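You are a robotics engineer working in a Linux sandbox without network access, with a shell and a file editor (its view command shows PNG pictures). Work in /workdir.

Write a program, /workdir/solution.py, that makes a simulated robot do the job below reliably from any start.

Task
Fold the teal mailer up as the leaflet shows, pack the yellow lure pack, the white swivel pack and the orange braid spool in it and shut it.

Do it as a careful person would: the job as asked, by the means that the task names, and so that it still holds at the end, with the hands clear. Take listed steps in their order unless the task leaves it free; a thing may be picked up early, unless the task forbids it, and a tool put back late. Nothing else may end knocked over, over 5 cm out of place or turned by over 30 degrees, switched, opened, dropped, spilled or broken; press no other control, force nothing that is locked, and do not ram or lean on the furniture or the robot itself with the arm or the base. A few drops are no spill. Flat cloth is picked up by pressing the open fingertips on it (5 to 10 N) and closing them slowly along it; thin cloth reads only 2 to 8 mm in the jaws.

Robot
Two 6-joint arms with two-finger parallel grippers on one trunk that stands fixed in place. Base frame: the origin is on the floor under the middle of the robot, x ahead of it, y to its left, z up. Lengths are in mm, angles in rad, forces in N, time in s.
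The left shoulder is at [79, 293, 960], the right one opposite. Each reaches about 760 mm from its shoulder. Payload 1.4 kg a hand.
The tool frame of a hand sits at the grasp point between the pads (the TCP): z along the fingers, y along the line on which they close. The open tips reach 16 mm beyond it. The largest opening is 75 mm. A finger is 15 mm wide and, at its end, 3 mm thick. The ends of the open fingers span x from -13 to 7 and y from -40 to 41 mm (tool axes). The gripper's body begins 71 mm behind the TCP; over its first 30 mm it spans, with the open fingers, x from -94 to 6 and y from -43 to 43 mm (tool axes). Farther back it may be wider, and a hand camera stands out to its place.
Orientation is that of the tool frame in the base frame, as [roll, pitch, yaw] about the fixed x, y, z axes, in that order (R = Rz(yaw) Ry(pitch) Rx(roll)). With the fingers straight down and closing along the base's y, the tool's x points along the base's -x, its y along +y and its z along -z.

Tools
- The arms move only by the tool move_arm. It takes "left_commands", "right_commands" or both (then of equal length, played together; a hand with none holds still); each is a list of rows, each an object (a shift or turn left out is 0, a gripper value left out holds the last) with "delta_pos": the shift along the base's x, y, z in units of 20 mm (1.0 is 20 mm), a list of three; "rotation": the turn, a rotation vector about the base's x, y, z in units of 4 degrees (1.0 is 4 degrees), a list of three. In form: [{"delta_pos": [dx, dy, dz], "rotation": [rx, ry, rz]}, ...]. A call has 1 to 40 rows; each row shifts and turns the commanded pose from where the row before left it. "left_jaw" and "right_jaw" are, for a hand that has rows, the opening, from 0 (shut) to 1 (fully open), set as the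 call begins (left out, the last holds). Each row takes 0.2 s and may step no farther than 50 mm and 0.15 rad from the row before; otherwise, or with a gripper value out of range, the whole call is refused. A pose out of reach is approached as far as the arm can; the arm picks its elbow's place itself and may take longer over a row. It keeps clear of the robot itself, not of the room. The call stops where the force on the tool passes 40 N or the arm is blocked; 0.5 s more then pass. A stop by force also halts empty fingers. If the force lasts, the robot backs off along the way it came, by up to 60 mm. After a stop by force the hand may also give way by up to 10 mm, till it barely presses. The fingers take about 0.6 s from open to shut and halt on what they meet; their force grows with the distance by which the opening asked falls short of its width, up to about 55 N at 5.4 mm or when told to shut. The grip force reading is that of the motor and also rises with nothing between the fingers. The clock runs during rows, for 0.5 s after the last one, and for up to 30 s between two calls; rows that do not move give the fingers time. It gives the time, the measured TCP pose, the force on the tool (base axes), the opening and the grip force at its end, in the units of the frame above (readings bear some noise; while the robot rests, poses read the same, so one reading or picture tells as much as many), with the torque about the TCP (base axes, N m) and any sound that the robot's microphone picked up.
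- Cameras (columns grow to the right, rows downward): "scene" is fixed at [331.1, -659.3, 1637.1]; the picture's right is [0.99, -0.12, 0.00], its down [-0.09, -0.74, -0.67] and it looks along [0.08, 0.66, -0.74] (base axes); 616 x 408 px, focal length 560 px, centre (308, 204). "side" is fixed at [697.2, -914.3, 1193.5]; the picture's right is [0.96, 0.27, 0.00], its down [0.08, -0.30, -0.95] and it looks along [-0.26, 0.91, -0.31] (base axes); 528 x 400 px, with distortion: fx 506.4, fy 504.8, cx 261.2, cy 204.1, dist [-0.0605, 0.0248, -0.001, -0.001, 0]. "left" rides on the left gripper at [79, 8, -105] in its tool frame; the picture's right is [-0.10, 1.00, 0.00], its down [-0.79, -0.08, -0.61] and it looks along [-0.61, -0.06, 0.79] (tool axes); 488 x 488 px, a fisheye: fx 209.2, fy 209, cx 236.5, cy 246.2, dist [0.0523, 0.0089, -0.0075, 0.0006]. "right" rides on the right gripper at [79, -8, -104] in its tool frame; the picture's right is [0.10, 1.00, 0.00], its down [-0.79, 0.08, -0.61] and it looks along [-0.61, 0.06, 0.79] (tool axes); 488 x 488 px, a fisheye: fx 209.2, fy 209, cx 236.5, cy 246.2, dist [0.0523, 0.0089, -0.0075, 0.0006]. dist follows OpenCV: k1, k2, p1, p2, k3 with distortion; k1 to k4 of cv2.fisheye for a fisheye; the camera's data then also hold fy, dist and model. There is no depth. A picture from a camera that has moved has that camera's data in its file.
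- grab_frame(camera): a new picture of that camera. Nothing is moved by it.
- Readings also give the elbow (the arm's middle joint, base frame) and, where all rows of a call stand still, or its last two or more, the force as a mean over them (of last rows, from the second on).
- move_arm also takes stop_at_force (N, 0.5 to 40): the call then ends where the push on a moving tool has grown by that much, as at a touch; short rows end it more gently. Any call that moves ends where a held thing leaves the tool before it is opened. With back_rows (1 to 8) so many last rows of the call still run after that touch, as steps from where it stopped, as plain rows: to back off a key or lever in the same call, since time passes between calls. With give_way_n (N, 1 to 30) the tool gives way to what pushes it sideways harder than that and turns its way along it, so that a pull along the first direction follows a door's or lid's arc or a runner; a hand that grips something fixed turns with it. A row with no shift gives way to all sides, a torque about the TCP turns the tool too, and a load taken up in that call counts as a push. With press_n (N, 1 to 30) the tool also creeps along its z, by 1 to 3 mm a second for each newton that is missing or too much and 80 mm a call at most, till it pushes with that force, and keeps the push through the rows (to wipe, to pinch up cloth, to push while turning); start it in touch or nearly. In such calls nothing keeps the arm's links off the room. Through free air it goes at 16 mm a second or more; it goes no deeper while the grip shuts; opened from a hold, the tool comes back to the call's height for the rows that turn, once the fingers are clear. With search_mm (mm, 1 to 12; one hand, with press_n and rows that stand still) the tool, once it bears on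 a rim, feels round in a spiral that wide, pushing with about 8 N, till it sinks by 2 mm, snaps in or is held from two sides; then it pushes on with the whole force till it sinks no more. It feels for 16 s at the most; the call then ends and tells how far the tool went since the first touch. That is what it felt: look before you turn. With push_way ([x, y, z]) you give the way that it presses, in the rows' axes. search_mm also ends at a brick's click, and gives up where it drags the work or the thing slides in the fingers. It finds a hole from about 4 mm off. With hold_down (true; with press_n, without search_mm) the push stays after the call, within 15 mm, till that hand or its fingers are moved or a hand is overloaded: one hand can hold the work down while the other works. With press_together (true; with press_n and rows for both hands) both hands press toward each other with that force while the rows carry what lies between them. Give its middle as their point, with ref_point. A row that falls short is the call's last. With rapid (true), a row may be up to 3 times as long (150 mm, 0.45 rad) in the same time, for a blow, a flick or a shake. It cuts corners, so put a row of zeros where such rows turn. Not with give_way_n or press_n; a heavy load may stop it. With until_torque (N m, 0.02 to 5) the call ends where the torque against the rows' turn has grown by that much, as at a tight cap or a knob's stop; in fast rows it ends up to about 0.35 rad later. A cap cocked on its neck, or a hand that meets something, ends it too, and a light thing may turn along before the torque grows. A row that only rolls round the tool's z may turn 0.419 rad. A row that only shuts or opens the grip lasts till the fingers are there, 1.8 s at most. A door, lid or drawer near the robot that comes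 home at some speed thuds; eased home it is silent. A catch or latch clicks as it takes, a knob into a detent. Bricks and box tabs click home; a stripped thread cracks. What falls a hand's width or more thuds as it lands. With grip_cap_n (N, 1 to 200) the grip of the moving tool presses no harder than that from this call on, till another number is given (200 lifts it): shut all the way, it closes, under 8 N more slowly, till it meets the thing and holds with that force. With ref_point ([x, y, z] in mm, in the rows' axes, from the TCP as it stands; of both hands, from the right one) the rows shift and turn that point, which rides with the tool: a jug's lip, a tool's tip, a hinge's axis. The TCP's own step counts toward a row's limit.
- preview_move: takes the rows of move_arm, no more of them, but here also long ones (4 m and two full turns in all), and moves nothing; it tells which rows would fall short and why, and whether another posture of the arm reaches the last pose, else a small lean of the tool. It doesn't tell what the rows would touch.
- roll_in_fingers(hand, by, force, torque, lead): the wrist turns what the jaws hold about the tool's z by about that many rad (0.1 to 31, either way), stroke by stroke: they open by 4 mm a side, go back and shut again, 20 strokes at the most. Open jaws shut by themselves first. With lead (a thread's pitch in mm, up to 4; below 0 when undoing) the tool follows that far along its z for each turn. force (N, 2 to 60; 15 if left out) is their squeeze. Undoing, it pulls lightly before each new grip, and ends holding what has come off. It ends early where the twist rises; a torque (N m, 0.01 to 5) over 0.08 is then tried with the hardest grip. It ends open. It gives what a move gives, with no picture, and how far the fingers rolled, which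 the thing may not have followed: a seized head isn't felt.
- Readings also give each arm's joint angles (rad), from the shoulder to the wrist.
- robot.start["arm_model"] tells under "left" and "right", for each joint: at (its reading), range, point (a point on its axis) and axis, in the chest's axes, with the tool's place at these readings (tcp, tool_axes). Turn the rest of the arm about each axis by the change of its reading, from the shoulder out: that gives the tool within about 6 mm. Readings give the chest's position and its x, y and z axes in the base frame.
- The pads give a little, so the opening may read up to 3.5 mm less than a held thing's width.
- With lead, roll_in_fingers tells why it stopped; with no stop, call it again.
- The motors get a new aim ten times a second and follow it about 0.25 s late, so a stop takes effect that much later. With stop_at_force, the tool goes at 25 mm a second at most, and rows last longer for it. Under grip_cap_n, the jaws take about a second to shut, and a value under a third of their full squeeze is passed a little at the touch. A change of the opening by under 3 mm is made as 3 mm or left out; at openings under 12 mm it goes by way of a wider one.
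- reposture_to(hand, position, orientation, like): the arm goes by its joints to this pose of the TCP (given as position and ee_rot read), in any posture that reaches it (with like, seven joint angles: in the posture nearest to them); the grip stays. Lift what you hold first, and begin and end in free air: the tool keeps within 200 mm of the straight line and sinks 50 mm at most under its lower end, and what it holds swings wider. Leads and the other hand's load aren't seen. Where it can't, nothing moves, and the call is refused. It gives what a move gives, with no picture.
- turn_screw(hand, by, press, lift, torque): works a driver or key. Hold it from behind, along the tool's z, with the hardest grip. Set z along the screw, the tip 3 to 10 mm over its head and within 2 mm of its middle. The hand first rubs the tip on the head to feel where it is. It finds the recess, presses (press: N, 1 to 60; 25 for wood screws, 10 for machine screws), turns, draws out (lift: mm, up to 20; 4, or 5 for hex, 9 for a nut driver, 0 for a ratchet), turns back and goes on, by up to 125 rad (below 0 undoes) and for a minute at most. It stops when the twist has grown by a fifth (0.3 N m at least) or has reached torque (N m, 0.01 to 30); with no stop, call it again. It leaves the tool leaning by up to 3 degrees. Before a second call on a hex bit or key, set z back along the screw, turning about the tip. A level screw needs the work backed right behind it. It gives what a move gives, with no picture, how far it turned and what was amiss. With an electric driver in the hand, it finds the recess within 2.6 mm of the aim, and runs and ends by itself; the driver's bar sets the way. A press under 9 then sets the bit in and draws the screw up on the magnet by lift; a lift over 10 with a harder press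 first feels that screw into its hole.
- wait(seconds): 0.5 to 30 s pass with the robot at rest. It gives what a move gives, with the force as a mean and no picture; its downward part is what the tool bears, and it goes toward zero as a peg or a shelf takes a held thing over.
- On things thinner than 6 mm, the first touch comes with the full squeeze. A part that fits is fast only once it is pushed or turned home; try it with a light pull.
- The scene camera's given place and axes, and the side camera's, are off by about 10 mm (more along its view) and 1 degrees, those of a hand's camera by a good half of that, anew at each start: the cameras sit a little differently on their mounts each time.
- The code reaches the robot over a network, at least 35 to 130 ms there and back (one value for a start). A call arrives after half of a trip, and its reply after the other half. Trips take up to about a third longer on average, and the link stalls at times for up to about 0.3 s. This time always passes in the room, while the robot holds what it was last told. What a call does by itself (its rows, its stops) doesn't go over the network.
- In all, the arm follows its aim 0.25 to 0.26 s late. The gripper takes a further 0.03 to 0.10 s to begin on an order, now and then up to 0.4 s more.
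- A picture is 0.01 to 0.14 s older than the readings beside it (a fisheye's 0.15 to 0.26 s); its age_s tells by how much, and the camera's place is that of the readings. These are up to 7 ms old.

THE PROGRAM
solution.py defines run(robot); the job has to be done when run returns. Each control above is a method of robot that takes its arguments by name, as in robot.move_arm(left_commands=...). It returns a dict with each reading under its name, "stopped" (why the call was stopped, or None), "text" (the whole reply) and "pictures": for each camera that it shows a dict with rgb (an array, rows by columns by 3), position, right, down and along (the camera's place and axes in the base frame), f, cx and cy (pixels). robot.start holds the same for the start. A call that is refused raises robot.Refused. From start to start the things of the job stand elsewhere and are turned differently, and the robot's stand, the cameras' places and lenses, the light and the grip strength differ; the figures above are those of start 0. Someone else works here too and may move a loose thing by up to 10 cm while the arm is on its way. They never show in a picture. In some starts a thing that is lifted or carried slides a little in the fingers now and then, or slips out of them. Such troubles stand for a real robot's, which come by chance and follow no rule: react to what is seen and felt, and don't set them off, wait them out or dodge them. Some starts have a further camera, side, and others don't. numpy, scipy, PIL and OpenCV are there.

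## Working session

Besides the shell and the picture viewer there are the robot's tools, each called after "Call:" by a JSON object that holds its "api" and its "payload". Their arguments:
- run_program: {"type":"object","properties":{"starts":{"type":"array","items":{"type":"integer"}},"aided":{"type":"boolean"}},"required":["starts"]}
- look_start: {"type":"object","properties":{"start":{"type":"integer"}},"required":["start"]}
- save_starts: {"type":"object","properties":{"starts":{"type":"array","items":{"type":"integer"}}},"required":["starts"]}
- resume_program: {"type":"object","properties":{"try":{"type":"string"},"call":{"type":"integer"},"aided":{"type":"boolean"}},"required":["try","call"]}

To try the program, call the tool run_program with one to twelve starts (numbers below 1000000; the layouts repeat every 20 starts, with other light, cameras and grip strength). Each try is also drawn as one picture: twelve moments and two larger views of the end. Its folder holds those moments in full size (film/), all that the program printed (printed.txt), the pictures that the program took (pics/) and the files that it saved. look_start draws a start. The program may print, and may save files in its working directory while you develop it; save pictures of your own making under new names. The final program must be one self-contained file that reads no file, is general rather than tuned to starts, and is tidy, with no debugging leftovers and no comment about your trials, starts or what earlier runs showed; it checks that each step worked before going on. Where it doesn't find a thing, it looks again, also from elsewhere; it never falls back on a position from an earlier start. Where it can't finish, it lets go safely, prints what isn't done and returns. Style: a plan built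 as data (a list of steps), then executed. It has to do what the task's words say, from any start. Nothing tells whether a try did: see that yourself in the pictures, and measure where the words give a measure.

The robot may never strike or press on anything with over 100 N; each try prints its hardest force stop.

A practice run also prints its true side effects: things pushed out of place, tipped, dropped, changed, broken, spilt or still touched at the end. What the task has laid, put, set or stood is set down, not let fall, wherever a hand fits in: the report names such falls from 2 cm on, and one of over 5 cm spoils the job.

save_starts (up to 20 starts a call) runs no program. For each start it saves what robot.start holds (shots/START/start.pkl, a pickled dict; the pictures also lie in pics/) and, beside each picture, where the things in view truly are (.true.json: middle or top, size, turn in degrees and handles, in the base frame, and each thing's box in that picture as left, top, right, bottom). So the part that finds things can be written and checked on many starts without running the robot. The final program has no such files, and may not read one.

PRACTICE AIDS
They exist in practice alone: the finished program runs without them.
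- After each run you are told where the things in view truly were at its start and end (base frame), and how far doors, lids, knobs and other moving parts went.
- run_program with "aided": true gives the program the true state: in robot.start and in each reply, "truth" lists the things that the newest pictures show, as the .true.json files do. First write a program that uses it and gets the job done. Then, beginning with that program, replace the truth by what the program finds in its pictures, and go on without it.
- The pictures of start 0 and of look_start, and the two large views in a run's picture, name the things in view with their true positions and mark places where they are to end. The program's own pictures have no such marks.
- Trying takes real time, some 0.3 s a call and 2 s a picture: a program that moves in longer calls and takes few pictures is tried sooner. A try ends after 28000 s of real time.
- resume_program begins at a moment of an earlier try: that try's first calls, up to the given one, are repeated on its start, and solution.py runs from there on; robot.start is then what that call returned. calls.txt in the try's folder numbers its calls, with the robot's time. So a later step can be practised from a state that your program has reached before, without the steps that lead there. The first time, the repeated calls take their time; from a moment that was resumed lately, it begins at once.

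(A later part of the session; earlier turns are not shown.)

View /workdir/runs/088_start203/film.png

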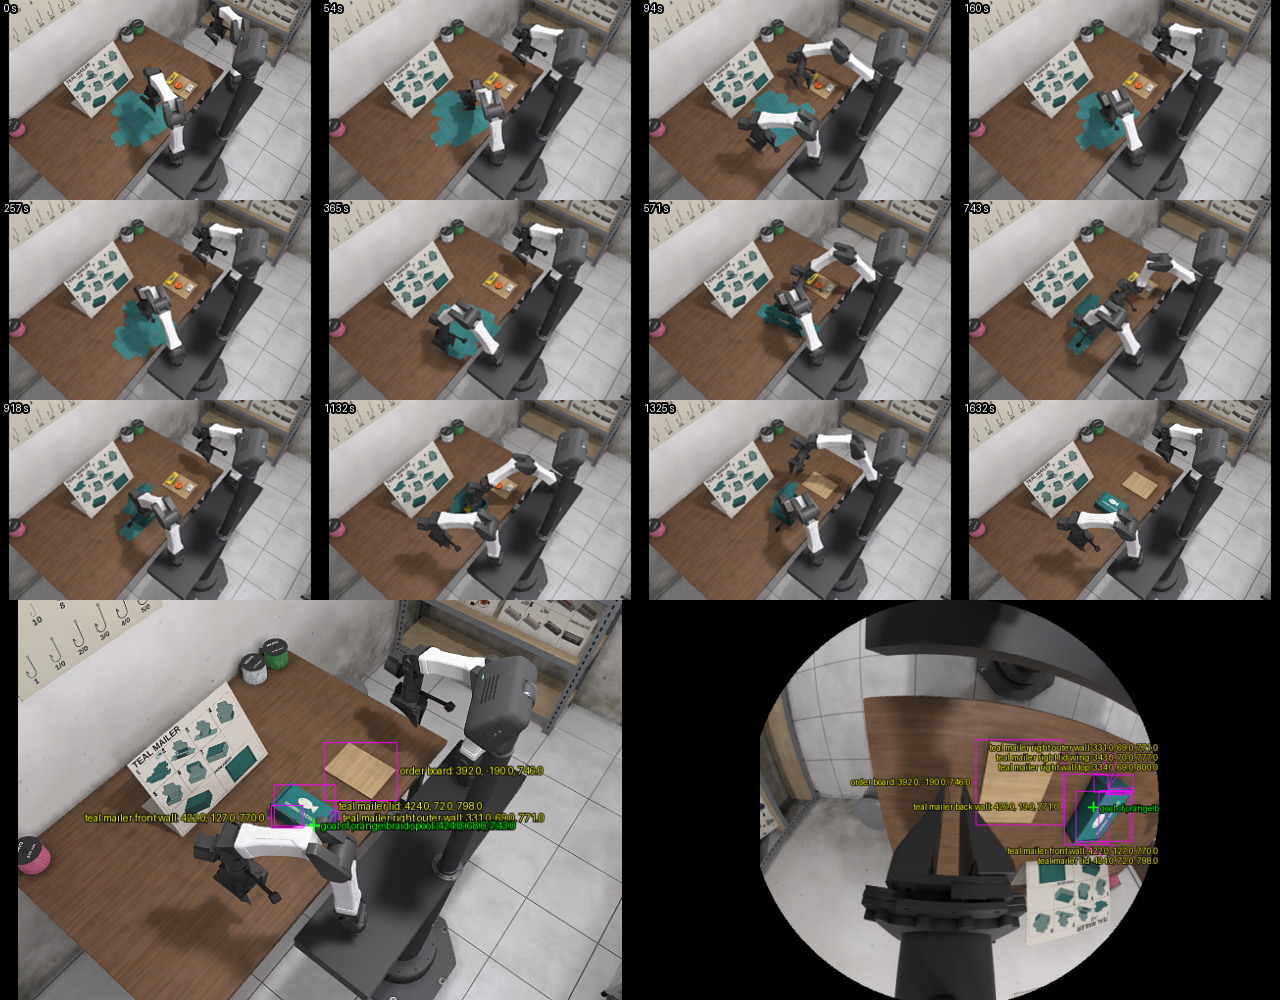

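Call:
{"api": "run_program", "payload": {"starts": [209,210,211,212,213,214,215,217,218,219], "aided": false}}

```text
start 209: the program ran to its end; ended at 1629 s after 1010 calls; force stops 0; side effects: none; picture: runs/089_start209/film.png
truly, at the start (base frame, mm): teal mailer middle [339.0, 125.0, 741.0], turned -93.0 degrees; yellow lure pack middle [477.0, -197.0, 762.0], turned -101.0 degrees; teal mailer inside top [343.0, 124.0, 743.0], turned -93.0 degrees; white swivel pack middle [338.0, -179.0, 761.0], turned -101.0 degrees; orange braid spool middle [414.0, -164.0, 761.0], turned -101.0 degrees; teal mailer right inner wall middle [330.0, -62.0, 741.0], turned to 0.0 degrees (shut 90.0, open 0.0); order board middle [410.0, -183.0, 746.0], turned -101.0 degrees; teal mailer right wall top middle [331.0, -30.0, 741.0], turned to 0.0 degrees (shut 90.0, open 0.0); teal mailer front wall middle [256.0, 129.0, 741.0], turned to 0.0 degrees (shut 90.0, open 0.0); teal mailer right outer wall middle [333.0, 2.0, 741.0], turned to -0.0 degrees (shut 90.0, open 0.0); teal mailer back wall middle [422.0, 120.0, 741.0], turned to -0.0 degrees (shut 90.0, open 0.0); teal mailer right front ear middle [252.0, 15.0, 741.0], turned to -0.0 degrees (shut 90.0, open 0.0); teal mailer right back ear middle [415.0, 7.0, 741.0], turned to 0.0 degrees (shut 90.0, open 0.0); teal mailer left outer wall middle [345.0, 247.0, 741.0], turned to -0.0 degrees (shut 90.0, open 0.0); teal mailer left front ear middle [263.0, 242.0, 741.0], turned to -0.0 degrees (shut 90.0, open 0.0); teal mailer left back ear middle [426.0, 234.0, 741.0], turned to 0.0 degrees (shut 90.0, open 0.0)
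truly, at the end (base frame, mm): teal mailer middle [429.0, 77.0, 741.0], turned -178.0 degrees; yellow lure pack middle [422.0, 43.0, 753.0], turned -179.0 degrees; teal mailer inside top [429.0, 73.0, 743.0], turned -178.0 degrees; white swivel pack middle [390.0, 90.0, 752.0], turned -178.0 degrees; orange braid spool middle [457.0, 88.0, 752.0], turned 172.0 degrees; order board middle [410.0, -183.0, 746.0], turned -101.0 degrees; teal mailer front wall middle [427.0, 131.0, 770.0], turned to 89.1 degrees (shut 90.0, open 0.0); teal mailer right front ear middle [338.0, 105.0, 769.0], turned to 89.5 degrees (shut 90.0, open 0.0); teal mailer tuck flap middle [427.0, 128.0, 769.0], turned to 88.4 degrees (shut 90.0, open 0.0); teal mailer right wall top middle [338.0, 74.0, 800.0], turned to 84.2 degrees (shut 90.0, open 0.0); teal mailer right lid wing middle [349.0, 74.0, 776.0], turned to 96.3 degrees (shut 90.0, open 0.0); teal mailer right outer wall middle [335.0, 74.0, 771.0], turned to 89.5 degrees (shut 90.0, open 0.0); teal mailer right inner wall middle [342.0, 75.0, 772.0], turned to 95.0 degrees (shut 90.0, open 0.0); teal mailer lid middle [429.0, 77.0, 797.0], turned to 91.2 degrees (shut 90.0, open 0.0); teal mailer back wall middle [430.0, 23.0, 771.0], turned to 91.3 degrees (shut 90.0, open 0.0); teal mailer right back ear middle [339.0, 45.0, 769.0], turned to 89.5 degrees (shut 90.0, open 0.0)
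truly, parts that move: teal mailer right inner wall turns from 90 (shut) to 0 (open) degrees: 0 at the start, 0 to 111.6 on the way, 95 at the end; teal mailer right wall top turns from 90 (shut) to 0 (open) degrees: 0 at the start, -0.1 to 98.1 on the way, 84.2 at the end; teal mailer front wall turns from 90 (shut) to 0 (open) degrees: 0 at the start, 0 to 137.4 on the way, 89.1 at the end; teal mailer right outer wall turns from 90 (shut) to 0 (open) degrees: -0 at the start, -1 to 90.4 on the way, 89.5 at the end; teal mailer back wall turns from 90 (shut) to 0 (open) degrees: -0 at the start, -0.1 to 158.9 on the way, 91.3 at the end; teal mailer right front ear turns from 90 (shut) to 0 (open) degrees: -0 at the start, -5.4 to 138.9 on the way, 89.5 at the end; teal mailer right back ear turns from 90 (shut) to 0 (open) degrees: 0 at the start, -71.6 to 133.5 on the way, 89.5 at the end; teal mailer left outer wall turns from 90 (shut) to 0 (open) degrees: -0 at the start, -0.1 to 90.5 on the way, 89.5 at the end
The mailer is packed and shut.

start 210: the program ran to its end; ended at 1637 s after 1021 calls; force stops 0; side effects: none; picture: runs/089_start210/film.png
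truly, at the start (base frame, mm): teal mailer middle [323.0, 122.0, 741.0], turned -105.0 degrees; yellow lure pack middle [469.0, -171.0, 762.0], turned -83.0 degrees; teal mailer inside top [327.0, 121.0, 743.0], turned -105.0 degrees; white swivel pack middle [331.0, -198.0, 761.0], turned -83.0 degrees; orange braid spool middle [399.0, -159.0, 761.0], turned -83.0 degrees; teal mailer front wall middle [243.0, 143.0, 741.0], turned to -0.0 degrees (shut 90.0, open 0.0); teal mailer back wall middle [404.0, 101.0, 741.0], turned to -0.0 degrees (shut 90.0, open 0.0); teal mailer right outer wall middle [292.0, 4.0, 741.0], turned to -0.0 degrees (shut 90.0, open 0.0); teal mailer left outer wall middle [355.0, 241.0, 741.0], turned to -0.0 degrees (shut 90.0, open 0.0); teal mailer right front ear middle [215.0, 33.0, 741.0], turned to -0.0 degrees (shut 90.0, open 0.0); teal mailer left front ear middle [273.0, 253.0, 741.0], turned to -0.0 degrees (shut 90.0, open 0.0); teal mailer right back ear middle [373.0, -9.0, 741.0], turned to 0.0 degrees (shut 90.0, open 0.0); teal mailer right wall top middle [283.0, -27.0, 741.0], turned to 0.0 degrees (shut 90.0, open 0.0); teal mailer left back ear middle [431.0, 211.0, 741.0], turned to 0.0 degrees (shut 90.0, open 0.0); teal mailer left wall top middle [363.0, 272.0, 741.0], turned to 0.0 degrees (shut 90.0, open 0.0); order board middle [402.0, -179.0, 746.0], turned -83.0 degrees
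truly, at the end (base frame, mm): teal mailer middle [423.0, 81.0, 741.0], turned -179.0 degrees; yellow lure pack middle [416.0, 47.0, 753.0], turned -179.0 degrees; teal mailer inside top [423.0, 77.0, 743.0], turned -179.0 degrees; white swivel pack middle [389.0, 93.0, 752.0], turned -179.0 degrees; orange braid spool middle [458.0, 94.0, 752.0], turned -174.0 degrees; order board middle [402.0, -179.0, 746.0], turned -83.0 degrees; teal mailer right front ear middle [332.0, 110.0, 770.0], turned to 89.5 degrees (shut 90.0, open 0.0); teal mailer front wall middle [422.0, 135.0, 770.0], turned to 89.1 degrees (shut 90.0, open 0.0); teal mailer tuck flap middle [422.0, 132.0, 771.0], turned to 89.1 degrees (shut 90.0, open 0.0); teal mailer right wall top middle [333.0, 79.0, 800.0], turned to 84.0 degrees (shut 90.0, open 0.0); teal mailer right lid wing middle [343.0, 79.0, 777.0], turned to 95.8 degrees (shut 90.0, open 0.0); teal mailer right outer wall middle [329.0, 79.0, 771.0], turned to 89.5 degrees (shut 90.0, open 0.0); teal mailer right inner wall middle [336.0, 79.0, 772.0], turned to 95.2 degrees (shut 90.0, open 0.0); teal mailer lid middle [423.0, 81.0, 798.0], turned to 90.5 degrees (shut 90.0, open 0.0); teal mailer right back ear middle [333.0, 49.0, 769.0], turned to 89.5 degrees (shut 90.0, open 0.0); teal mailer back wall middle [424.0, 28.0, 771.0], turned to 91.3 degrees (shut 90.0, open 0.0)
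truly, parts that move: teal mailer front wall turns from 90 (shut) to 0 (open) degrees: -0 at the start, -0 to 142 on the way, 89.1 at the end; teal mailer back wall turns from 90 (shut) to 0 (open) degrees: -0 at the start, -0 to 157.9 on the way, 91.3 at the end; teal mailer right outer wall turns from 90 (shut) to 0 (open) degrees: -0 at the start, -0.3 to 90.4 on the way, 89.5 at the end; teal mailer left outer wall turns from 90 (shut) to 0 (open) degrees: -0 at the start, -0.2 to 90.4 on the way, 89.5 at the end; teal mailer right front ear turns from 90 (shut) to 0 (open) degrees: -0 at the start, -14.9 to 138.4 on the way, 89.5 at the end; teal mailer left front ear turns from 90 (shut) to 0 (open) degrees: -0 at the start, -14.9 to 141.6 on the way, 89.5 at the end; teal mailer right back ear turns from 90 (shut) to 0 (open) degrees: 0 at the start, -68.4 to 134.6 on the way, 89.5 at the end; teal mailer right wall top turns from 90 (shut) to 0 (open) degrees: 0 at the start, 0 to 98.7 on the way, 84 at the end
Not yet done: bend the tuck's edge up.
The mailer is packed and shut.

start 211: the program ran to its end; ended at 1497 s after 962 calls; force stops 0; side effects: none; picture: runs/089_start211/film.png
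truly, at the start (base frame, mm): teal mailer middle [358.0, 124.0, 741.0], turned -65.0 degrees; yellow lure pack middle [460.0, -191.0, 762.0], turned -97.0 degrees; teal mailer inside top [362.0, 126.0, 743.0], turned -65.0 degrees; white swivel pack middle [320.0, -184.0, 761.0], turned -97.0 degrees; orange braid spool middle [395.0, -163.0, 761.0], turned -97.0 degrees; order board middle [393.0, -183.0, 746.0], turned -97.0 degrees; teal mailer right front ear middle [333.0, -14.0, 741.0], turned to -0.0 degrees (shut 90.0, open 0.0); teal mailer front wall middle [283.0, 89.0, 741.0], turned to 0.0 degrees (shut 90.0, open 0.0); teal mailer right inner wall middle [438.0, -44.0, 741.0], turned to 0.0 degrees (shut 90.0, open 0.0); teal mailer left front ear middle [235.0, 192.0, 741.0], turned to -0.0 degrees (shut 90.0, open 0.0); teal mailer right wall top middle [424.0, -16.0, 741.0], turned to 0.0 degrees (shut 90.0, open 0.0); teal mailer right outer wall middle [411.0, 14.0, 741.0], turned to -0.0 degrees (shut 90.0, open 0.0); teal mailer left outer wall middle [305.0, 235.0, 741.0], turned to -0.0 degrees (shut 90.0, open 0.0); teal mailer left wall top middle [291.0, 264.0, 741.0], turned to 0.0 degrees (shut 90.0, open 0.0); teal mailer back wall middle [433.0, 160.0, 741.0], turned to -0.0 degrees (shut 90.0, open 0.0); teal mailer left inner wall middle [278.0, 293.0, 741.0], turned to 0.0 degrees (shut 90.0, open 0.0)
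truly, at the end (base frame, mm): teal mailer middle [421.0, 90.0, 741.0], turned -179.0 degrees; yellow lure pack middle [415.0, 56.0, 753.0], turned -179.0 degrees; teal mailer inside top [421.0, 86.0, 743.0], turned -179.0 degrees; white swivel pack middle [383.0, 104.0, 752.0], turned -179.0 degrees; orange braid spool middle [454.0, 102.0, 752.0], turned 172.0 degrees; order board middle [393.0, -183.0, 746.0], turned -97.0 degrees; teal mailer right front ear middle [330.0, 119.0, 769.0], turned to 89.5 degrees (shut 90.0, open 0.0); teal mailer front wall middle [420.0, 145.0, 770.0], turned to 89.1 degrees (shut 90.0, open 0.0); teal mailer tuck flap middle [420.0, 142.0, 769.0], turned to 88.4 degrees (shut 90.0, open 0.0); teal mailer right wall top middle [331.0, 88.0, 799.0], turned to 92.0 degrees (shut 90.0, open 0.0); teal mailer right lid wing middle [342.0, 88.0, 776.0], turned to 96.5 degrees (shut 90.0, open 0.0); teal mailer right outer wall middle [328.0, 88.0, 771.0], turned to 89.5 degrees (shut 90.0, open 0.0); teal mailer right inner wall middle [335.0, 88.0, 771.0], turned to 87.3 degrees (shut 90.0, open 0.0); teal mailer lid middle [421.0, 90.0, 797.0], turned to 91.2 degrees (shut 90.0, open 0.0); teal mailer right back ear middle [332.0, 58.0, 769.0], turned to 89.5 degrees (shut 90.0, open 0.0); teal mailer left front ear middle [510.0, 123.0, 769.0], turned to 89.5 degrees (shut 90.0, open 0.0)
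truly, parts that move: teal mailer right front ear turns from 90 (shut) to 0 (open) degrees: -0 at the start, -13.5 to 138.3 on the way, 89.5 at the end; teal mailer front wall turns from 90 (shut) to 0 (open) degrees: 0 at the start, 0 to 141.3 on the way, 89.1 at the end; teal mailer right inner wall turns from 90 (shut) to 0 (open) degrees: 0 at the start, 0 to 107 on the way, 87.3 at the end; teal mailer left front ear turns from 90 (shut) to 0 (open) degrees: -0 at the start, -13.5 to 145.9 on the way, 89.5 at the end; teal mailer right wall top turns from 90 (shut) to 0 (open) degrees: 0 at the start, -0.1 to 98.9 on the way, 92 at the end; teal mailer right outer wall turns from 90 (shut) to 0 (open) degrees: -0 at the start, -0.1 to 90.4 on the way, 89.5 at the end; teal mailer left outer wall turns from 90 (shut) to 0 (open) degrees: -0 at the start, -0.2 to 90.4 on the way, 89.5 at the end; teal mailer left wall top turns from 90 (shut) to 0 (open) degrees: 0 at the start, 0 to 98.9 on the way, 92.1 at the end
The mailer is packed and shut.

start 212: the program ran to its end; ended at 1645 s after 1031 calls; force stops 0; side effects: none; picture: runs/089_start212/film.png
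truly, at the start (base frame, mm): teal mailer middle [377.0, 129.0, 741.0], turned -110.0 degrees; yellow lure pack middle [514.0, -192.0, 762.0], turned -99.0 degrees; teal mailer inside top [380.0, 128.0, 743.0], turned -110.0 degrees; white swivel pack middle [374.0, -181.0, 761.0], turned -99.0 degrees; orange braid spool middle [450.0, -162.0, 761.0], turned -99.0 degrees; teal mailer front wall middle [299.0, 158.0, 741.0], turned to 0.0 degrees (shut 90.0, open 0.0); teal mailer right front ear middle [261.0, 51.0, 741.0], turned to -0.0 degrees (shut 90.0, open 0.0); teal mailer right outer wall middle [334.0, 14.0, 741.0], turned to -0.0 degrees (shut 90.0, open 0.0); teal mailer left front ear middle [339.0, 264.0, 741.0], turned to -0.0 degrees (shut 90.0, open 0.0); teal mailer back wall middle [455.0, 101.0, 741.0], turned to -0.0 degrees (shut 90.0, open 0.0); teal mailer left outer wall middle [419.0, 244.0, 741.0], turned to -0.0 degrees (shut 90.0, open 0.0); teal mailer right wall top middle [323.0, -16.0, 741.0], turned to 0.0 degrees (shut 90.0, open 0.0); teal mailer right back ear middle [414.0, -5.0, 741.0], turned to 0.0 degrees (shut 90.0, open 0.0); teal mailer left wall top middle [430.0, 275.0, 741.0], turned to 0.0 degrees (shut 90.0, open 0.0); teal mailer right inner wall middle [312.0, -46.0, 741.0], turned to 0.0 degrees (shut 90.0, open 0.0); teal mailer left back ear middle [492.0, 208.0, 741.0], turned to 0.0 degrees (shut 90.0, open 0.0)
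truly, at the end (base frame, mm): teal mailer middle [432.0, 73.0, 741.0], turned -178.0 degrees; yellow lure pack middle [427.0, 39.0, 753.0], turned -178.0 degrees; teal mailer inside top [432.0, 69.0, 743.0], turned -178.0 degrees; white swivel pack middle [396.0, 90.0, 752.0], turned -178.0 degrees; orange braid spool middle [466.0, 90.0, 752.0], turned 172.0 degrees; order board middle [447.0, -182.0, 746.0], turned -99.0 degrees; teal mailer front wall middle [430.0, 128.0, 770.0], turned to 89.1 degrees (shut 90.0, open 0.0); teal mailer tuck flap middle [430.0, 125.0, 769.0], turned to 88.3 degrees (shut 90.0, open 0.0); teal mailer right front ear middle [341.0, 100.0, 769.0], turned to 89.5 degrees (shut 90.0, open 0.0); teal mailer right wall top middle [342.0, 70.0, 799.0], turned to 91.6 degrees (shut 90.0, open 0.0); teal mailer right lid wing middle [352.0, 69.0, 776.0], turned to 95.1 degrees (shut 90.0, open 0.0); teal mailer right outer wall middle [339.0, 70.0, 771.0], turned to 89.5 degrees (shut 90.0, open 0.0); teal mailer right inner wall middle [346.0, 70.0, 771.0], turned to 87.7 degrees (shut 90.0, open 0.0); teal mailer lid middle [432.0, 73.0, 797.0], turned to 91.2 degrees (shut 90.0, open 0.0); teal mailer right back ear middle [343.0, 40.0, 769.0], turned to 89.5 degrees (shut 90.0, open 0.0); teal mailer back wall middle [434.0, 20.0, 771.0], turned to 91.3 degrees (shut 90.0, open 0.0)
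truly, parts that move: teal mailer front wall turns from 90 (shut) to 0 (open) degrees: 0 at the start, 0 to 139 on the way, 89.1 at the end; teal mailer right front ear turns from 90 (shut) to 0 (open) degrees: -0 at the start, -8.6 to 135.3 on the way, 89.5 at the end; teal mailer right outer wall turns from 90 (shut) to 0 (open) degrees: -0 at the start, -0 to 90.4 on the way, 89.5 at the end; teal mailer left front ear turns from 90 (shut) to 0 (open) degrees: -0 at the start, -8.6 to 141.9 on the way, 89.5 at the end; teal mailer back wall turns from 90 (shut) to 0 (open) degrees: -0 at the start, -0.1 to 159 on the way, 91.3 at the end; teal mailer left outer wall turns from 90 (shut) to 0 (open) degrees: -0 at the start, -0.1 to 90.4 on the way, 89.5 at the end; teal mailer right wall top turns from 90 (shut) to 0 (open) degrees: 0 at the start, 0 to 97.5 on the way, 91.6 at the end; teal mailer right back ear turns from 90 (shut) to 0 (open) degrees: 0 at the start, -72.1 to 131.9 on the way, 89.5 at the end
Not yet done: bend the tuck's edge up.
Not yet done: fold the left wing in.
The mailer is packed and shut.

start 213: the program ran to its end; ended at 1419 s after 820 calls; force stops 0; side effects: order right side is still touched; order right inner is still touched; picture: runs/089_start213/film.png
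truly, at the start (base frame, mm): teal mailer middle [367.0, 193.0, 741.0], turned -112.0 degrees; yellow lure pack middle [489.0, -179.0, 762.0], turned -85.0 degrees; teal mailer inside top [371.0, 192.0, 743.0], turned -112.0 degrees; white swivel pack middle [351.0, -202.0, 761.0], turned -85.0 degrees; orange braid spool middle [420.0, -166.0, 761.0], turned -85.0 degrees; order board middle [422.0, -186.0, 746.0], turned -85.0 degrees; teal mailer front wall middle [291.0, 225.0, 741.0], turned to 0.0 degrees (shut 90.0, open 0.0); teal mailer back wall middle [444.0, 162.0, 741.0], turned to -0.0 degrees (shut 90.0, open 0.0); teal mailer right outer wall middle [320.0, 80.0, 741.0], turned to -0.0 degrees (shut 90.0, open 0.0); teal mailer right front ear middle [248.0, 120.0, 741.0], turned to -0.0 degrees (shut 90.0, open 0.0); teal mailer left outer wall middle [414.0, 307.0, 741.0], turned to -0.0 degrees (shut 90.0, open 0.0); teal mailer left front ear middle [335.0, 330.0, 741.0], turned to -0.0 degrees (shut 90.0, open 0.0); teal mailer right back ear middle [399.0, 57.0, 741.0], turned to 0.0 degrees (shut 90.0, open 0.0); teal mailer right wall top middle [308.0, 50.0, 741.0], turned to 0.0 degrees (shut 90.0, open 0.0); teal mailer left back ear middle [486.0, 267.0, 741.0], turned to 0.0 degrees (shut 90.0, open 0.0); teal mailer left wall top middle [426.0, 337.0, 741.0], turned to 0.0 degrees (shut 90.0, open 0.0)
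truly, at the end (base frame, mm): teal mailer middle [279.0, -251.0, 915.0], turned -88.0 degrees; yellow lure pack middle [489.0, -179.0, 762.0], turned -85.0 degrees; teal mailer inside top [283.0, -251.0, 914.0], turned -88.0 degrees; white swivel pack middle [351.0, -202.0, 761.0], turned -85.0 degrees; orange braid spool middle [420.0, -166.0, 761.0], turned -85.0 degrees; teal mailer right outer wall middle [299.0, -340.0, 949.0], turned to 90.4 degrees (shut 90.0, open 0.0); teal mailer right inner wall middle [302.0, -332.0, 951.0], turned to 122.1 degrees (shut 90.0, open 0.0); teal mailer right front ear middle [273.0, -335.0, 967.0], turned to 90.0 degrees (shut 90.0, open 0.0); teal mailer right back ear middle [323.0, -338.0, 929.0], turned to 90.0 degrees (shut 90.0, open 0.0); teal mailer right wall top middle [318.0, -333.0, 973.0], turned to 52.9 degrees (shut 90.0, open 0.0); teal mailer front wall middle [251.0, -245.0, 971.0], turned to 86.7 degrees (shut 90.0, open 0.0); teal mailer back wall middle [340.0, -250.0, 905.0], turned to 88.5 degrees (shut 90.0, open 0.0); teal mailer right lid wing middle [394.0, -343.0, 981.0], turned to -1.0 degrees (shut 90.0, open 0.0); teal mailer lid middle [390.0, -241.0, 969.0], turned to 0.1 degrees (shut 90.0, open 0.0); teal mailer left front ear middle [267.0, -150.0, 946.0], turned to 74.1 degrees (shut 90.0, open 0.0); teal mailer left back ear middle [318.0, -154.0, 907.0], turned to 75.3 degrees (shut 90.0, open 0.0)
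truly, parts that move: teal mailer front wall turns from 90 (shut) to 0 (open) degrees: 0 at the start, 0 to 138.5 on the way, 86.7 at the end; teal mailer back wall turns from 90 (shut) to 0 (open) degrees: -0 at the start, -0.1 to 151.4 on the way, 88.5 at the end; teal mailer right outer wall turns from 90 (shut) to 0 (open) degrees: -0 at the start, -0.4 to 91.1 on the way, 90.4 at the end; teal mailer right front ear turns from 90 (shut) to 0 (open) degrees: -0 at the start, -7.5 to 134.9 on the way, 90 at the end; teal mailer left outer wall turns from 90 (shut) to 0 (open) degrees: -0 at the start, -0.2 to 13.5 on the way, 1.2 at the end; teal mailer left front ear turns from 90 (shut) to 0 (open) degrees: -0 at the start, -7.5 to 141.9 on the way, 74.1 at the end; teal mailer right back ear turns from 90 (shut) to 0 (open) degrees: 0 at the start, -46.6 to 128 on the way, 90 at the end; teal mailer right wall top turns from 90 (shut) to 0 (open) degrees: 0 at the start, -0.1 to 76.6 on the way, 52.9 at the end
Not yet done: bend the tuck's edge up.
Not yet done: roll the right side over its ears.
Trouble trying to roll the right side over its ears: the right inner wall does not go down.
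Trouble trying to roll the right side over its ears: the mailer does not look as it should.
Trouble trying to roll the right side over its ears: the mailer was not found.
Trouble trying to roll the right side over its ears: the mailer was not found.
Trouble trying to take the hands away: the mailer was not found.
Trouble trying to take the hands away: the mailer was not found.
Trouble trying to take the hands away: the mailer was not found.
Trouble trying to take the hands away: the mailer was not found.
Trouble trying to take the hands away: the mailer was not found.
The hands are not clear.
Not done: roll the right side over its ears; roll the left side over its ears; pack the yellow lure pack; pack the white swivel pack; pack the orange braid spool; clear the way for the tuck and the wings; fold the tuck; fold the right wing in; fold the left wing in; lower the lid; tuck the lid in.

start 214: the program ran to its end; ended at 1660 s after 1025 calls; force stops 1, the hardest at 40 N; side effects: none; picture: runs/089_start214/film.png
truly, at the start (base frame, mm): teal mailer middle [366.0, 185.0, 741.0], turned -88.0 degrees; yellow lure pack middle [479.0, -177.0, 762.0], turned -90.0 degrees; teal mailer inside top [370.0, 185.0, 743.0], turned -88.0 degrees; white swivel pack middle [339.0, -188.0, 761.0], turned -90.0 degrees; orange braid spool middle [410.0, -158.0, 761.0], turned -90.0 degrees; order board middle [411.0, -178.0, 746.0], turned -90.0 degrees; teal mailer front wall middle [283.0, 182.0, 741.0], turned to 0.0 degrees (shut 90.0, open 0.0); teal mailer right front ear middle [289.0, 68.0, 741.0], turned to -0.0 degrees (shut 90.0, open 0.0); teal mailer right outer wall middle [371.0, 63.0, 741.0], turned to -0.0 degrees (shut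 90.0, open 0.0); teal mailer right wall top middle [373.0, 30.0, 741.0], turned to 0.0 degrees (shut 90.0, open 0.0); teal mailer right inner wall middle [374.0, -1.0, 741.0], turned to 0.0 degrees (shut 90.0, open 0.0); teal mailer right back ear middle [452.0, 75.0, 741.0], turned to 0.0 degrees (shut 90.0, open 0.0); teal mailer back wall middle [449.0, 189.0, 741.0], turned to -0.0 degrees (shut 90.0, open 0.0); teal mailer left front ear middle [279.0, 295.0, 741.0], turned to -0.0 degrees (shut 90.0, open 0.0); teal mailer left outer wall middle [361.0, 308.0, 741.0], turned to -0.0 degrees (shut 90.0, open 0.0); teal mailer left wall top middle [359.0, 340.0, 741.0], turned to 0.0 degrees (shut 90.0, open 0.0)
truly, at the end (base frame, mm): teal mailer middle [424.0, 81.0, 741.0], turned -178.0 degrees; yellow lure pack middle [418.0, 46.0, 753.0], turned -178.0 degrees; teal mailer inside top [425.0, 77.0, 743.0], turned -178.0 degrees; white swivel pack middle [385.0, 96.0, 752.0], turned -176.0 degrees; orange braid spool middle [454.0, 95.0, 752.0], turned 178.0 degrees; order board middle [411.0, -178.0, 746.0], turned -90.0 degrees; teal mailer front wall middle [422.0, 135.0, 770.0], turned to 89.1 degrees (shut 90.0, open 0.0); teal mailer right front ear middle [333.0, 108.0, 769.0], turned to 89.5 degrees (shut 90.0, open 0.0); teal mailer tuck flap middle [422.0, 132.0, 769.0], turned to 88.3 degrees (shut 90.0, open 0.0); teal mailer right wall top middle [334.0, 77.0, 800.0], turned to 89.6 degrees (shut 90.0, open 0.0); teal mailer right lid wing middle [344.0, 77.0, 776.0], turned to 94.2 degrees (shut 90.0, open 0.0); teal mailer right outer wall middle [331.0, 77.0, 771.0], turned to 89.5 degrees (shut 90.0, open 0.0); teal mailer right inner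 wall middle [338.0, 77.0, 771.0], turned to 89.7 degrees (shut 90.0, open 0.0); teal mailer lid middle [424.0, 80.0, 797.0], turned to 91.2 degrees (shut 90.0, open 0.0); teal mailer right back ear middle [336.0, 47.0, 769.0], turned to 89.5 degrees (shut 90.0, open 0.0); teal mailer back wall middle [427.0, 27.0, 771.0], turned to 91.3 degrees (shut 90.0, open 0.0)
truly, parts that move: teal mailer front wall turns from 90 (shut) to 0 (open) degrees: 0 at the start, 0 to 138.9 on the way, 89.1 at the end; teal mailer right front ear turns from 90 (shut) to 0 (open) degrees: -0 at the start, -8.5 to 134.9 on the way, 89.5 at the end; teal mailer right outer wall turns from 90 (shut) to 0 (open) degrees: -0 at the start, -0.8 to 90.4 on the way, 89.5 at the end; teal mailer right wall top turns from 90 (shut) to 0 (open) degrees: 0 at the start, -0.1 to 98.9 on the way, 89.6 at the end; teal mailer right inner wall turns from 90 (shut) to 0 (open) degrees: 0 at the start, 0 to 106.1 on the way, 89.7 at the end; teal mailer right back ear turns from 90 (shut) to 0 (open) degrees: 0 at the start, -72.1 to 135.1 on the way, 89.5 at the end; teal mailer back wall turns from 90 (shut) to 0 (open) degrees: -0 at the start, -0.1 to 159 on the way, 91.3 at the end; teal mailer left front ear turns from 90 (shut) to 0 (open) degrees: -0 at the start, -8.5 to 143.7 on the way, 89.5 at the end
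Trouble trying to bend the front wall's edge up: the arm was stopped: stopped in row 1 (left hand): the force on the tool passed its limit at 40 N (the readings are from after the stop); the commanded pose is now the measured one.
Not yet done: bend the tuck's edge up.
The mailer is packed and shut.

start 215: the program ran to its end; ended at 1650 s after 1017 calls; force stops 0; side effects: none; picture: runs/089_start215/film.png
truly, at the start (base frame, mm): teal mailer middle [356.0, 147.0, 741.0], turned -127.0 degrees; yellow lure pack middle [503.0, -183.0, 762.0], turned -91.0 degrees; teal mailer inside top [359.0, 145.0, 743.0], turned -127.0 degrees; white swivel pack middle [363.0, -191.0, 761.0], turned -91.0 degrees; orange braid spool middle [436.0, -162.0, 761.0], turned -91.0 degrees; teal mailer right outer wall middle [283.0, 49.0, 741.0], turned to -0.0 degrees (shut 90.0, open 0.0); teal mailer front wall middle [290.0, 197.0, 741.0], turned to 0.0 degrees (shut 90.0, open 0.0); teal mailer right front ear middle [223.0, 105.0, 741.0], turned to -0.0 degrees (shut 90.0, open 0.0); teal mailer right wall top middle [263.0, 23.0, 741.0], turned to 0.0 degrees (shut 90.0, open 0.0); teal mailer back wall middle [423.0, 98.0, 741.0], turned to -0.0 degrees (shut 90.0, open 0.0); teal mailer right back ear middle [353.0, 8.0, 741.0], turned to 0.0 degrees (shut 90.0, open 0.0); teal mailer right inner wall middle [244.0, -2.0, 741.0], turned to 0.0 degrees (shut 90.0, open 0.0); teal mailer left outer wall middle [429.0, 246.0, 741.0], turned to -0.0 degrees (shut 90.0, open 0.0); teal mailer left front ear middle [359.0, 287.0, 741.0], turned to -0.0 degrees (shut 90.0, open 0.0); teal mailer lid middle [488.0, 49.0, 741.0], turned to -0.0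 degrees (shut 90.0, open 0.0); teal mailer right lid wing middle [426.0, -34.0, 741.0], turned to 0.0 degrees (shut 90.0, open 0.0)
truly, at the end (base frame, mm): teal mailer middle [422.0, 81.0, 741.0], turned -178.0 degrees; yellow lure pack middle [418.0, 47.0, 753.0], turned -178.0 degrees; teal mailer inside top [422.0, 77.0, 743.0], turned -178.0 degrees; white swivel pack middle [385.0, 94.0, 752.0], turned -178.0 degrees; orange braid spool middle [453.0, 96.0, 752.0], turned 179.0 degrees; order board middle [435.0, -182.0, 746.0], turned -91.0 degrees; teal mailer front wall middle [420.0, 136.0, 770.0], turned to 89.2 degrees (shut 90.0, open 0.0); teal mailer right front ear middle [331.0, 109.0, 769.0], turned to 89.5 degrees (shut 90.0, open 0.0); teal mailer tuck flap middle [420.0, 133.0, 769.0], turned to 88.3 degrees (shut 90.0, open 0.0); teal mailer right wall top middle [332.0, 78.0, 799.0], turned to 91.8 degrees (shut 90.0, open 0.0); teal mailer right lid wing middle [342.0, 78.0, 776.0], turned to 94.3 degrees (shut 90.0, open 0.0); teal mailer right outer wall middle [329.0, 78.0, 771.0], turned to 89.5 degrees (shut 90.0, open 0.0); teal mailer right inner wall middle [336.0, 78.0, 771.0], turned to 87.5 degrees (shut 90.0, open 0.0); teal mailer lid middle [422.0, 81.0, 797.0], turned to 91.3 degrees (shut 90.0, open 0.0); teal mailer right back ear middle [333.0, 48.0, 769.0], turned to 89.5 degrees (shut 90.0, open 0.0); teal mailer back wall middle [424.0, 28.0, 771.0], turned to 91.3 degrees (shut 90.0, open 0.0)
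truly, parts that move: teal mailer right outer wall turns from 90 (shut) to 0 (open) degrees: -0 at the start, -0.4 to 90.4 on the way, 89.5 at the end; teal mailer front wall turns from 90 (shut) to 0 (open) degrees: 0 at the start, 0 to 142.4 on the way, 89.2 at the end; teal mailer right front ear turns from 90 (shut) to 0 (open) degrees: -0 at the start, -16.7 to 139.8 on the way, 89.5 at the end; teal mailer right wall top turns from 90 (shut) to 0 (open) degrees: 0 at the start, 0 to 98.6 on the way, 91.8 at the end; teal mailer back wall turns from 90 (shut) to 0 (open) degrees: -0 at the start, -0 to 159.2 on the way, 91.3 at the end; teal mailer right back ear turns from 90 (shut) to 0 (open) degrees: 0 at the start, -72.8 to 134.1 on the way, 89.5 at the end; teal mailer right inner wall turns from 90 (shut) to 0 (open) degrees: 0 at the start, 0 to 109 on the way, 87.5 at the end; teal mailer left outer wall turns from 90 (shut) to 0 (open) degrees: -0 at the start, -0.1 to 90.4 on the way, 89.5 at the end
The mailer is packed and shut.

start 217: the program ran to its end; ended at 1620 s after 1010 calls; force stops 0; side effects: none; picture: runs/089_start217/film.png
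truly, at the start (base frame, mm): teal mailer middle [400.0, 106.0, 741.0], turned -128.0 degrees; yellow lure pack middle [480.0, -193.0, 762.0], turned -88.0 degrees; teal mailer inside top [403.0, 103.0, 743.0], turned -128.0 degrees; white swivel pack middle [341.0, -207.0, 761.0], turned -88.0 degrees; orange braid spool middle [412.0, -175.0, 761.0], turned -88.0 degrees; teal mailer front wall middle [335.0, 157.0, 741.0], turned to 0.0 degrees (shut 90.0, open 0.0); teal mailer right front ear middle [265.0, 67.0, 741.0], turned to -0.0 degrees (shut 90.0, open 0.0); teal mailer right outer wall middle [324.0, 10.0, 741.0], turned to -0.0 degrees (shut 90.0, open 0.0); teal mailer right wall top middle [304.0, -16.0, 741.0], turned to 0.0 degrees (shut 90.0, open 0.0); teal mailer left front ear middle [407.0, 245.0, 741.0], turned to -0.0 degrees (shut 90.0, open 0.0); teal mailer right inner wall middle [284.0, -40.0, 741.0], turned to 0.0 degrees (shut 90.0, open 0.0); order board middle [412.0, -195.0, 746.0], turned -88.0 degrees; teal mailer back wall middle [465.0, 54.0, 741.0], turned to -0.0 degrees (shut 90.0, open 0.0); teal mailer left outer wall middle [476.0, 202.0, 741.0], turned to -0.0 degrees (shut 90.0, open 0.0); teal mailer right back ear middle [393.0, -34.0, 741.0], turned to 0.0 degrees (shut 90.0, open 0.0); teal mailer left wall top middle [496.0, 227.0, 741.0], turned to 0.0 degrees (shut 90.0, open 0.0)
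truly, at the end (base frame, mm): teal mailer middle [427.0, 81.0, 741.0], turned -178.0 degrees; yellow lure pack middle [423.0, 46.0, 753.0], turned -178.0 degrees; teal mailer inside top [427.0, 77.0, 743.0], turned -178.0 degrees; white swivel pack middle [390.0, 95.0, 752.0], turned -178.0 degrees; orange braid spool middle [460.0, 93.0, 752.0], turned 179.0 degrees; order board middle [412.0, -195.0, 746.0], turned -88.0 degrees; teal mailer front wall middle [426.0, 135.0, 770.0], turned to 89.1 degrees (shut 90.0, open 0.0); teal mailer right front ear middle [336.0, 109.0, 769.0], turned to 89.5 degrees (shut 90.0, open 0.0); teal mailer tuck flap middle [426.0, 132.0, 769.0], turned to 88.3 degrees (shut 90.0, open 0.0); teal mailer right wall top middle [337.0, 78.0, 799.0], turned to 90.7 degrees (shut 90.0, open 0.0); teal mailer right lid wing middle [347.0, 78.0, 776.0], turned to 95.4 degrees (shut 90.0, open 0.0); teal mailer right outer wall middle [334.0, 78.0, 771.0], turned to 89.5 degrees (shut 90.0, open 0.0); teal mailer right inner wall middle [341.0, 78.0, 771.0], turned to 88.6 degrees (shut 90.0, open 0.0); teal mailer lid middle [427.0, 80.0, 797.0], turned to 91.2 degrees (shut 90.0, open 0.0); teal mailer right back ear middle [338.0, 48.0, 769.0], turned to 89.5 degrees (shut 90.0, open 0.0); teal mailer left front ear middle [516.0, 114.0, 769.0], turned to 89.5 degrees (shut 90.0, open 0.0)
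truly, parts that move: teal mailer front wall turns from 90 (shut) to 0 (open) degrees: 0 at the start, 0 to 140.2 on the way, 89.1 at the end; teal mailer right front ear turns from 90 (shut) to 0 (open) degrees: -0 at the start, -11.2 to 140.4 on the way, 89.5 at the end; teal mailer right outer wall turns from 90 (shut) to 0 (open) degrees: -0 at the start, -0 to 90.4 on the way, 89.5 at the end; teal mailer right wall top turns from 90 (shut) to 0 (open) degrees: 0 at the start, 0 to 98.8 on the way, 90.7 at the end; teal mailer left front ear turns from 90 (shut) to 0 (open) degrees: -0 at the start, -11.2 to 144.7 on the way, 89.5 at the end; teal mailer right inner wall turns from 90 (shut) to 0 (open) degrees: 0 at the start, 0 to 110.1 on the way, 88.6 at the end; teal mailer back wall turns from 90 (shut) to 0 (open) degrees: -0 at the start, -0.1 to 158.7 on the way, 91.3 at the end; teal mailer left outer wall turns from 90 (shut) to 0 (open) degrees: -0 at the start, -0.2 to 90.4 on the way, 89.5 at the end
The mailer is packed and shut.

start 218: the program ran to its end; ended at 1604 s after 974 calls; force stops 0; side effects: none; picture: runs/089_start218/film.png
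truly, at the start (base frame, mm): teal mailer middle [381.0, 178.0, 741.0], turned -97.0 degrees; yellow lure pack middle [469.0, -173.0, 762.0], turned -81.0 degrees; teal mailer inside top [385.0, 177.0, 743.0], turned -97.0 degrees; white swivel pack middle [332.0, -205.0, 761.0], turned -81.0 degrees; orange braid spool middle [398.0, -164.0, 761.0], turned -81.0 degrees; teal mailer front wall middle [298.0, 187.0, 741.0], turned to 0.0 degrees (shut 90.0, open 0.0); teal mailer back wall middle [463.0, 168.0, 741.0], turned to -0.0 degrees (shut 90.0, open 0.0); teal mailer right front ear middle [286.0, 75.0, 741.0], turned to -0.0 degrees (shut 90.0, open 0.0); teal mailer left front ear middle [313.0, 300.0, 741.0], turned to -0.0 degrees (shut 90.0, open 0.0); teal mailer right outer wall middle [366.0, 56.0, 741.0], turned to -0.0 degrees (shut 90.0, open 0.0); teal mailer left outer wall middle [395.0, 299.0, 741.0], turned to -0.0 degrees (shut 90.0, open 0.0); teal mailer right wall top middle [362.0, 24.0, 741.0], turned to 0.0 degrees (shut 90.0, open 0.0); teal mailer left wall top middle [399.0, 331.0, 741.0], turned to 0.0 degrees (shut 90.0, open 0.0); teal mailer right back ear middle [448.0, 55.0, 741.0], turned to 0.0 degrees (shut 90.0, open 0.0); teal mailer left back ear middle [475.0, 281.0, 741.0], turned to 0.0 degrees (shut 90.0, open 0.0); order board middle [401.0, -184.0, 746.0], turned -81.0 degrees
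truly, at the end (base frame, mm): teal mailer middle [416.0, 72.0, 741.0], turned -178.0 degrees; yellow lure pack middle [410.0, 38.0, 753.0], turned -178.0 degrees; teal mailer inside top [416.0, 68.0, 743.0], turned -178.0 degrees; white swivel pack middle [380.0, 87.0, 752.0], turned -178.0 degrees; orange braid spool middle [448.0, 86.0, 752.0], turned -171.0 degrees; order board middle [401.0, -184.0, 746.0], turned -81.0 degrees; teal mailer front wall middle [415.0, 126.0, 770.0], turned to 89.1 degrees (shut 90.0, open 0.0); teal mailer right front ear middle [325.0, 100.0, 769.0], turned to 89.5 degrees (shut 90.0, open 0.0); teal mailer tuck flap middle [415.0, 123.0, 769.0], turned to 88.3 degrees (shut 90.0, open 0.0); teal mailer right wall top middle [326.0, 69.0, 799.0], turned to 91.8 degrees (shut 90.0, open 0.0); teal mailer right lid wing middle [336.0, 69.0, 776.0], turned to 93.9 degrees (shut 90.0, open 0.0); teal mailer right outer wall middle [323.0, 69.0, 771.0], turned to 89.5 degrees (shut 90.0, open 0.0); teal mailer right inner wall middle [330.0, 70.0, 771.0], turned to 87.5 degrees (shut 90.0, open 0.0); teal mailer lid middle [416.0, 72.0, 797.0], turned to 91.2 degrees (shut 90.0, open 0.0); teal mailer right back ear middle [327.0, 40.0, 769.0], turned to 89.5 degrees (shut 90.0, open 0.0); teal mailer back wall middle [418.0, 19.0, 771.0], turned to 91.3 degrees (shut 90.0, open 0.0)
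truly, parts that move: teal mailer front wall turns from 90 (shut) to 0 (open) degrees: 0 at the start, 0 to 141 on the way, 89.1 at the end; teal mailer back wall turns from 90 (shut) to 0 (open) degrees: -0 at the start, -0.1 to 158.7 on the way, 91.3 at the end; teal mailer right front ear turns from 90 (shut) to 0 (open) degrees: -0 at the start, -12.8 to 137.5 on the way, 89.5 at the end; teal mailer left front ear turns from 90 (shut) to 0 (open) degrees: -0 at the start, -12.8 to 148.8 on the way, 89.5 at the end; teal mailer right outer wall turns from 90 (shut) to 0 (open) degrees: -0 at the start, -0.4 to 90.4 on the way, 89.5 at the end; teal mailer left outer wall turns from 90 (shut) to 0 (open) degrees: -0 at the start, -0.1 to 90.4 on the way, 89.5 at the end; teal mailer right wall top turns from 90 (shut) to 0 (open) degrees: 0 at the start, 0 to 98.1 on the way, 91.8 at the end; teal mailer left wall top turns from 90 (shut) to 0 (open) degrees: 0 at the start, 0 to 99.1 on the way, 85.6 at the end
The mailer is packed and shut.

start 219: the program ran to its end; ended at 1674 s after 1046 calls; force stops 0; side effects: none; picture: runs/089_start219/film.png
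truly, at the start (base frame, mm): teal mailer middle [370.0, 129.0, 741.0], turned -100.0 degrees; yellow lure pack middle [501.0, -157.0, 762.0], turned -74.0 degrees; teal mailer inside top [374.0, 128.0, 743.0], turned -100.0 degrees; white swivel pack middle [369.0, -205.0, 761.0], turned -74.0 degrees; orange braid spool middle [430.0, -156.0, 761.0], turned -74.0 degrees; teal mailer front wall middle [288.0, 144.0, 741.0], turned to 0.0 degrees (shut 90.0, open 0.0); teal mailer right front ear middle [269.0, 32.0, 741.0], turned to -0.0 degrees (shut 90.0, open 0.0); teal mailer right outer wall middle [348.0, 9.0, 741.0], turned to -0.0 degrees (shut 90.0, open 0.0); teal mailer right wall top middle [343.0, -23.0, 741.0], turned to 0.0 degrees (shut 90.0, open 0.0); teal mailer back wall middle [452.0, 114.0, 741.0], turned to -0.0 degrees (shut 90.0, open 0.0); teal mailer right inner wall middle [337.0, -55.0, 741.0], turned to 0.0 degrees (shut 90.0, open 0.0); teal mailer right back ear middle [430.0, 3.0, 741.0], turned to 0.0 degrees (shut 90.0, open 0.0); teal mailer left front ear middle [310.0, 255.0, 741.0], turned to -0.0 degrees (shut 90.0, open 0.0); teal mailer left outer wall middle [392.0, 250.0, 741.0], turned to -0.0 degrees (shut 90.0, open 0.0); order board middle [435.0, -176.0, 746.0], turned -74.0 degrees; teal mailer left back ear middle [470.0, 227.0, 741.0], turned to 0.0 degrees (shut 90.0, open 0.0)
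truly, at the end (base frame, mm): teal mailer middle [430.0, 68.0, 741.0], turned 180.0 degrees; yellow lure pack middle [420.0, 34.0, 753.0], turned 180.0 degrees; teal mailer inside top [430.0, 64.0, 743.0], turned 180.0 degrees; white swivel pack middle [395.0, 81.0, 752.0], turned 180.0 degrees; orange braid spool middle [461.0, 81.0, 752.0], turned -165.0 degrees; order board middle [436.0, -176.0, 746.0], turned -74.0 degrees; teal mailer right front ear middle [339.0, 99.0, 770.0], turned to 89.5 degrees (shut 90.0, open 0.0); teal mailer front wall middle [430.0, 122.0, 770.0], turned to 89.1 degrees (shut 90.0, open 0.0); teal mailer tuck flap middle [430.0, 119.0, 772.0], turned to 89.8 degrees (shut 90.0, open 0.0); teal mailer right wall top middle [339.0, 68.0, 800.0], turned to 87.7 degrees (shut 90.0, open 0.0); teal mailer right lid wing middle [348.0, 68.0, 777.0], turned to 92.4 degrees (shut 90.0, open 0.0); teal mailer right outer wall middle [336.0, 68.0, 771.0], turned to 89.5 degrees (shut 90.0, open 0.0); teal mailer right inner wall middle [343.0, 68.0, 771.0], turned to 91.6 degrees (shut 90.0, open 0.0); teal mailer lid middle [430.0, 67.0, 798.0], turned to 89.8 degrees (shut 90.0, open 0.0); teal mailer back wall middle [429.0, 14.0, 771.0], turned to 91.3 degrees (shut 90.0, open 0.0); teal mailer right back ear middle [339.0, 38.0, 769.0], turned to 89.5 degrees (shut 90.0, open 0.0)
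truly, parts that move: teal mailer front wall turns from 90 (shut) to 0 (open) degrees: 0 at the start, 0 to 139.7 on the way, 89.1 at the end; teal mailer right front ear turns from 90 (shut) to 0 (open) degrees: -0 at the start, -10.2 to 138.9 on the way, 89.5 at the end; teal mailer right outer wall turns from 90 (shut) to 0 (open) degrees: -0 at the start, -1.1 to 90.4 on the way, 89.5 at the end; teal mailer right wall top turns from 90 (shut) to 0 (open) degrees: 0 at the start, -0.1 to 97.5 on the way, 87.7 at the end; teal mailer back wall turns from 90 (shut) to 0 (open) degrees: -0 at the start, -0.1 to 157.9 on the way, 91.3 at the end; teal mailer right inner wall turns from 90 (shut) to 0 (open) degrees: 0 at the start, 0 to 111.2 on the way, 91.6 at the end; teal mailer right back ear turns from 90 (shut) to 0 (open) degrees: 0 at the start, -68.7 to 132.7 on the way, 89.5 at the end; teal mailer left front ear turns from 90 (shut) to 0 (open) degrees: -0 at the start, -10.2 to 144.8 on the way, 89.5 at the end
Not yet done: bend the front wall's edge up.
Not yet done: fold the left wing in.
The mailer is packed and shut.
```

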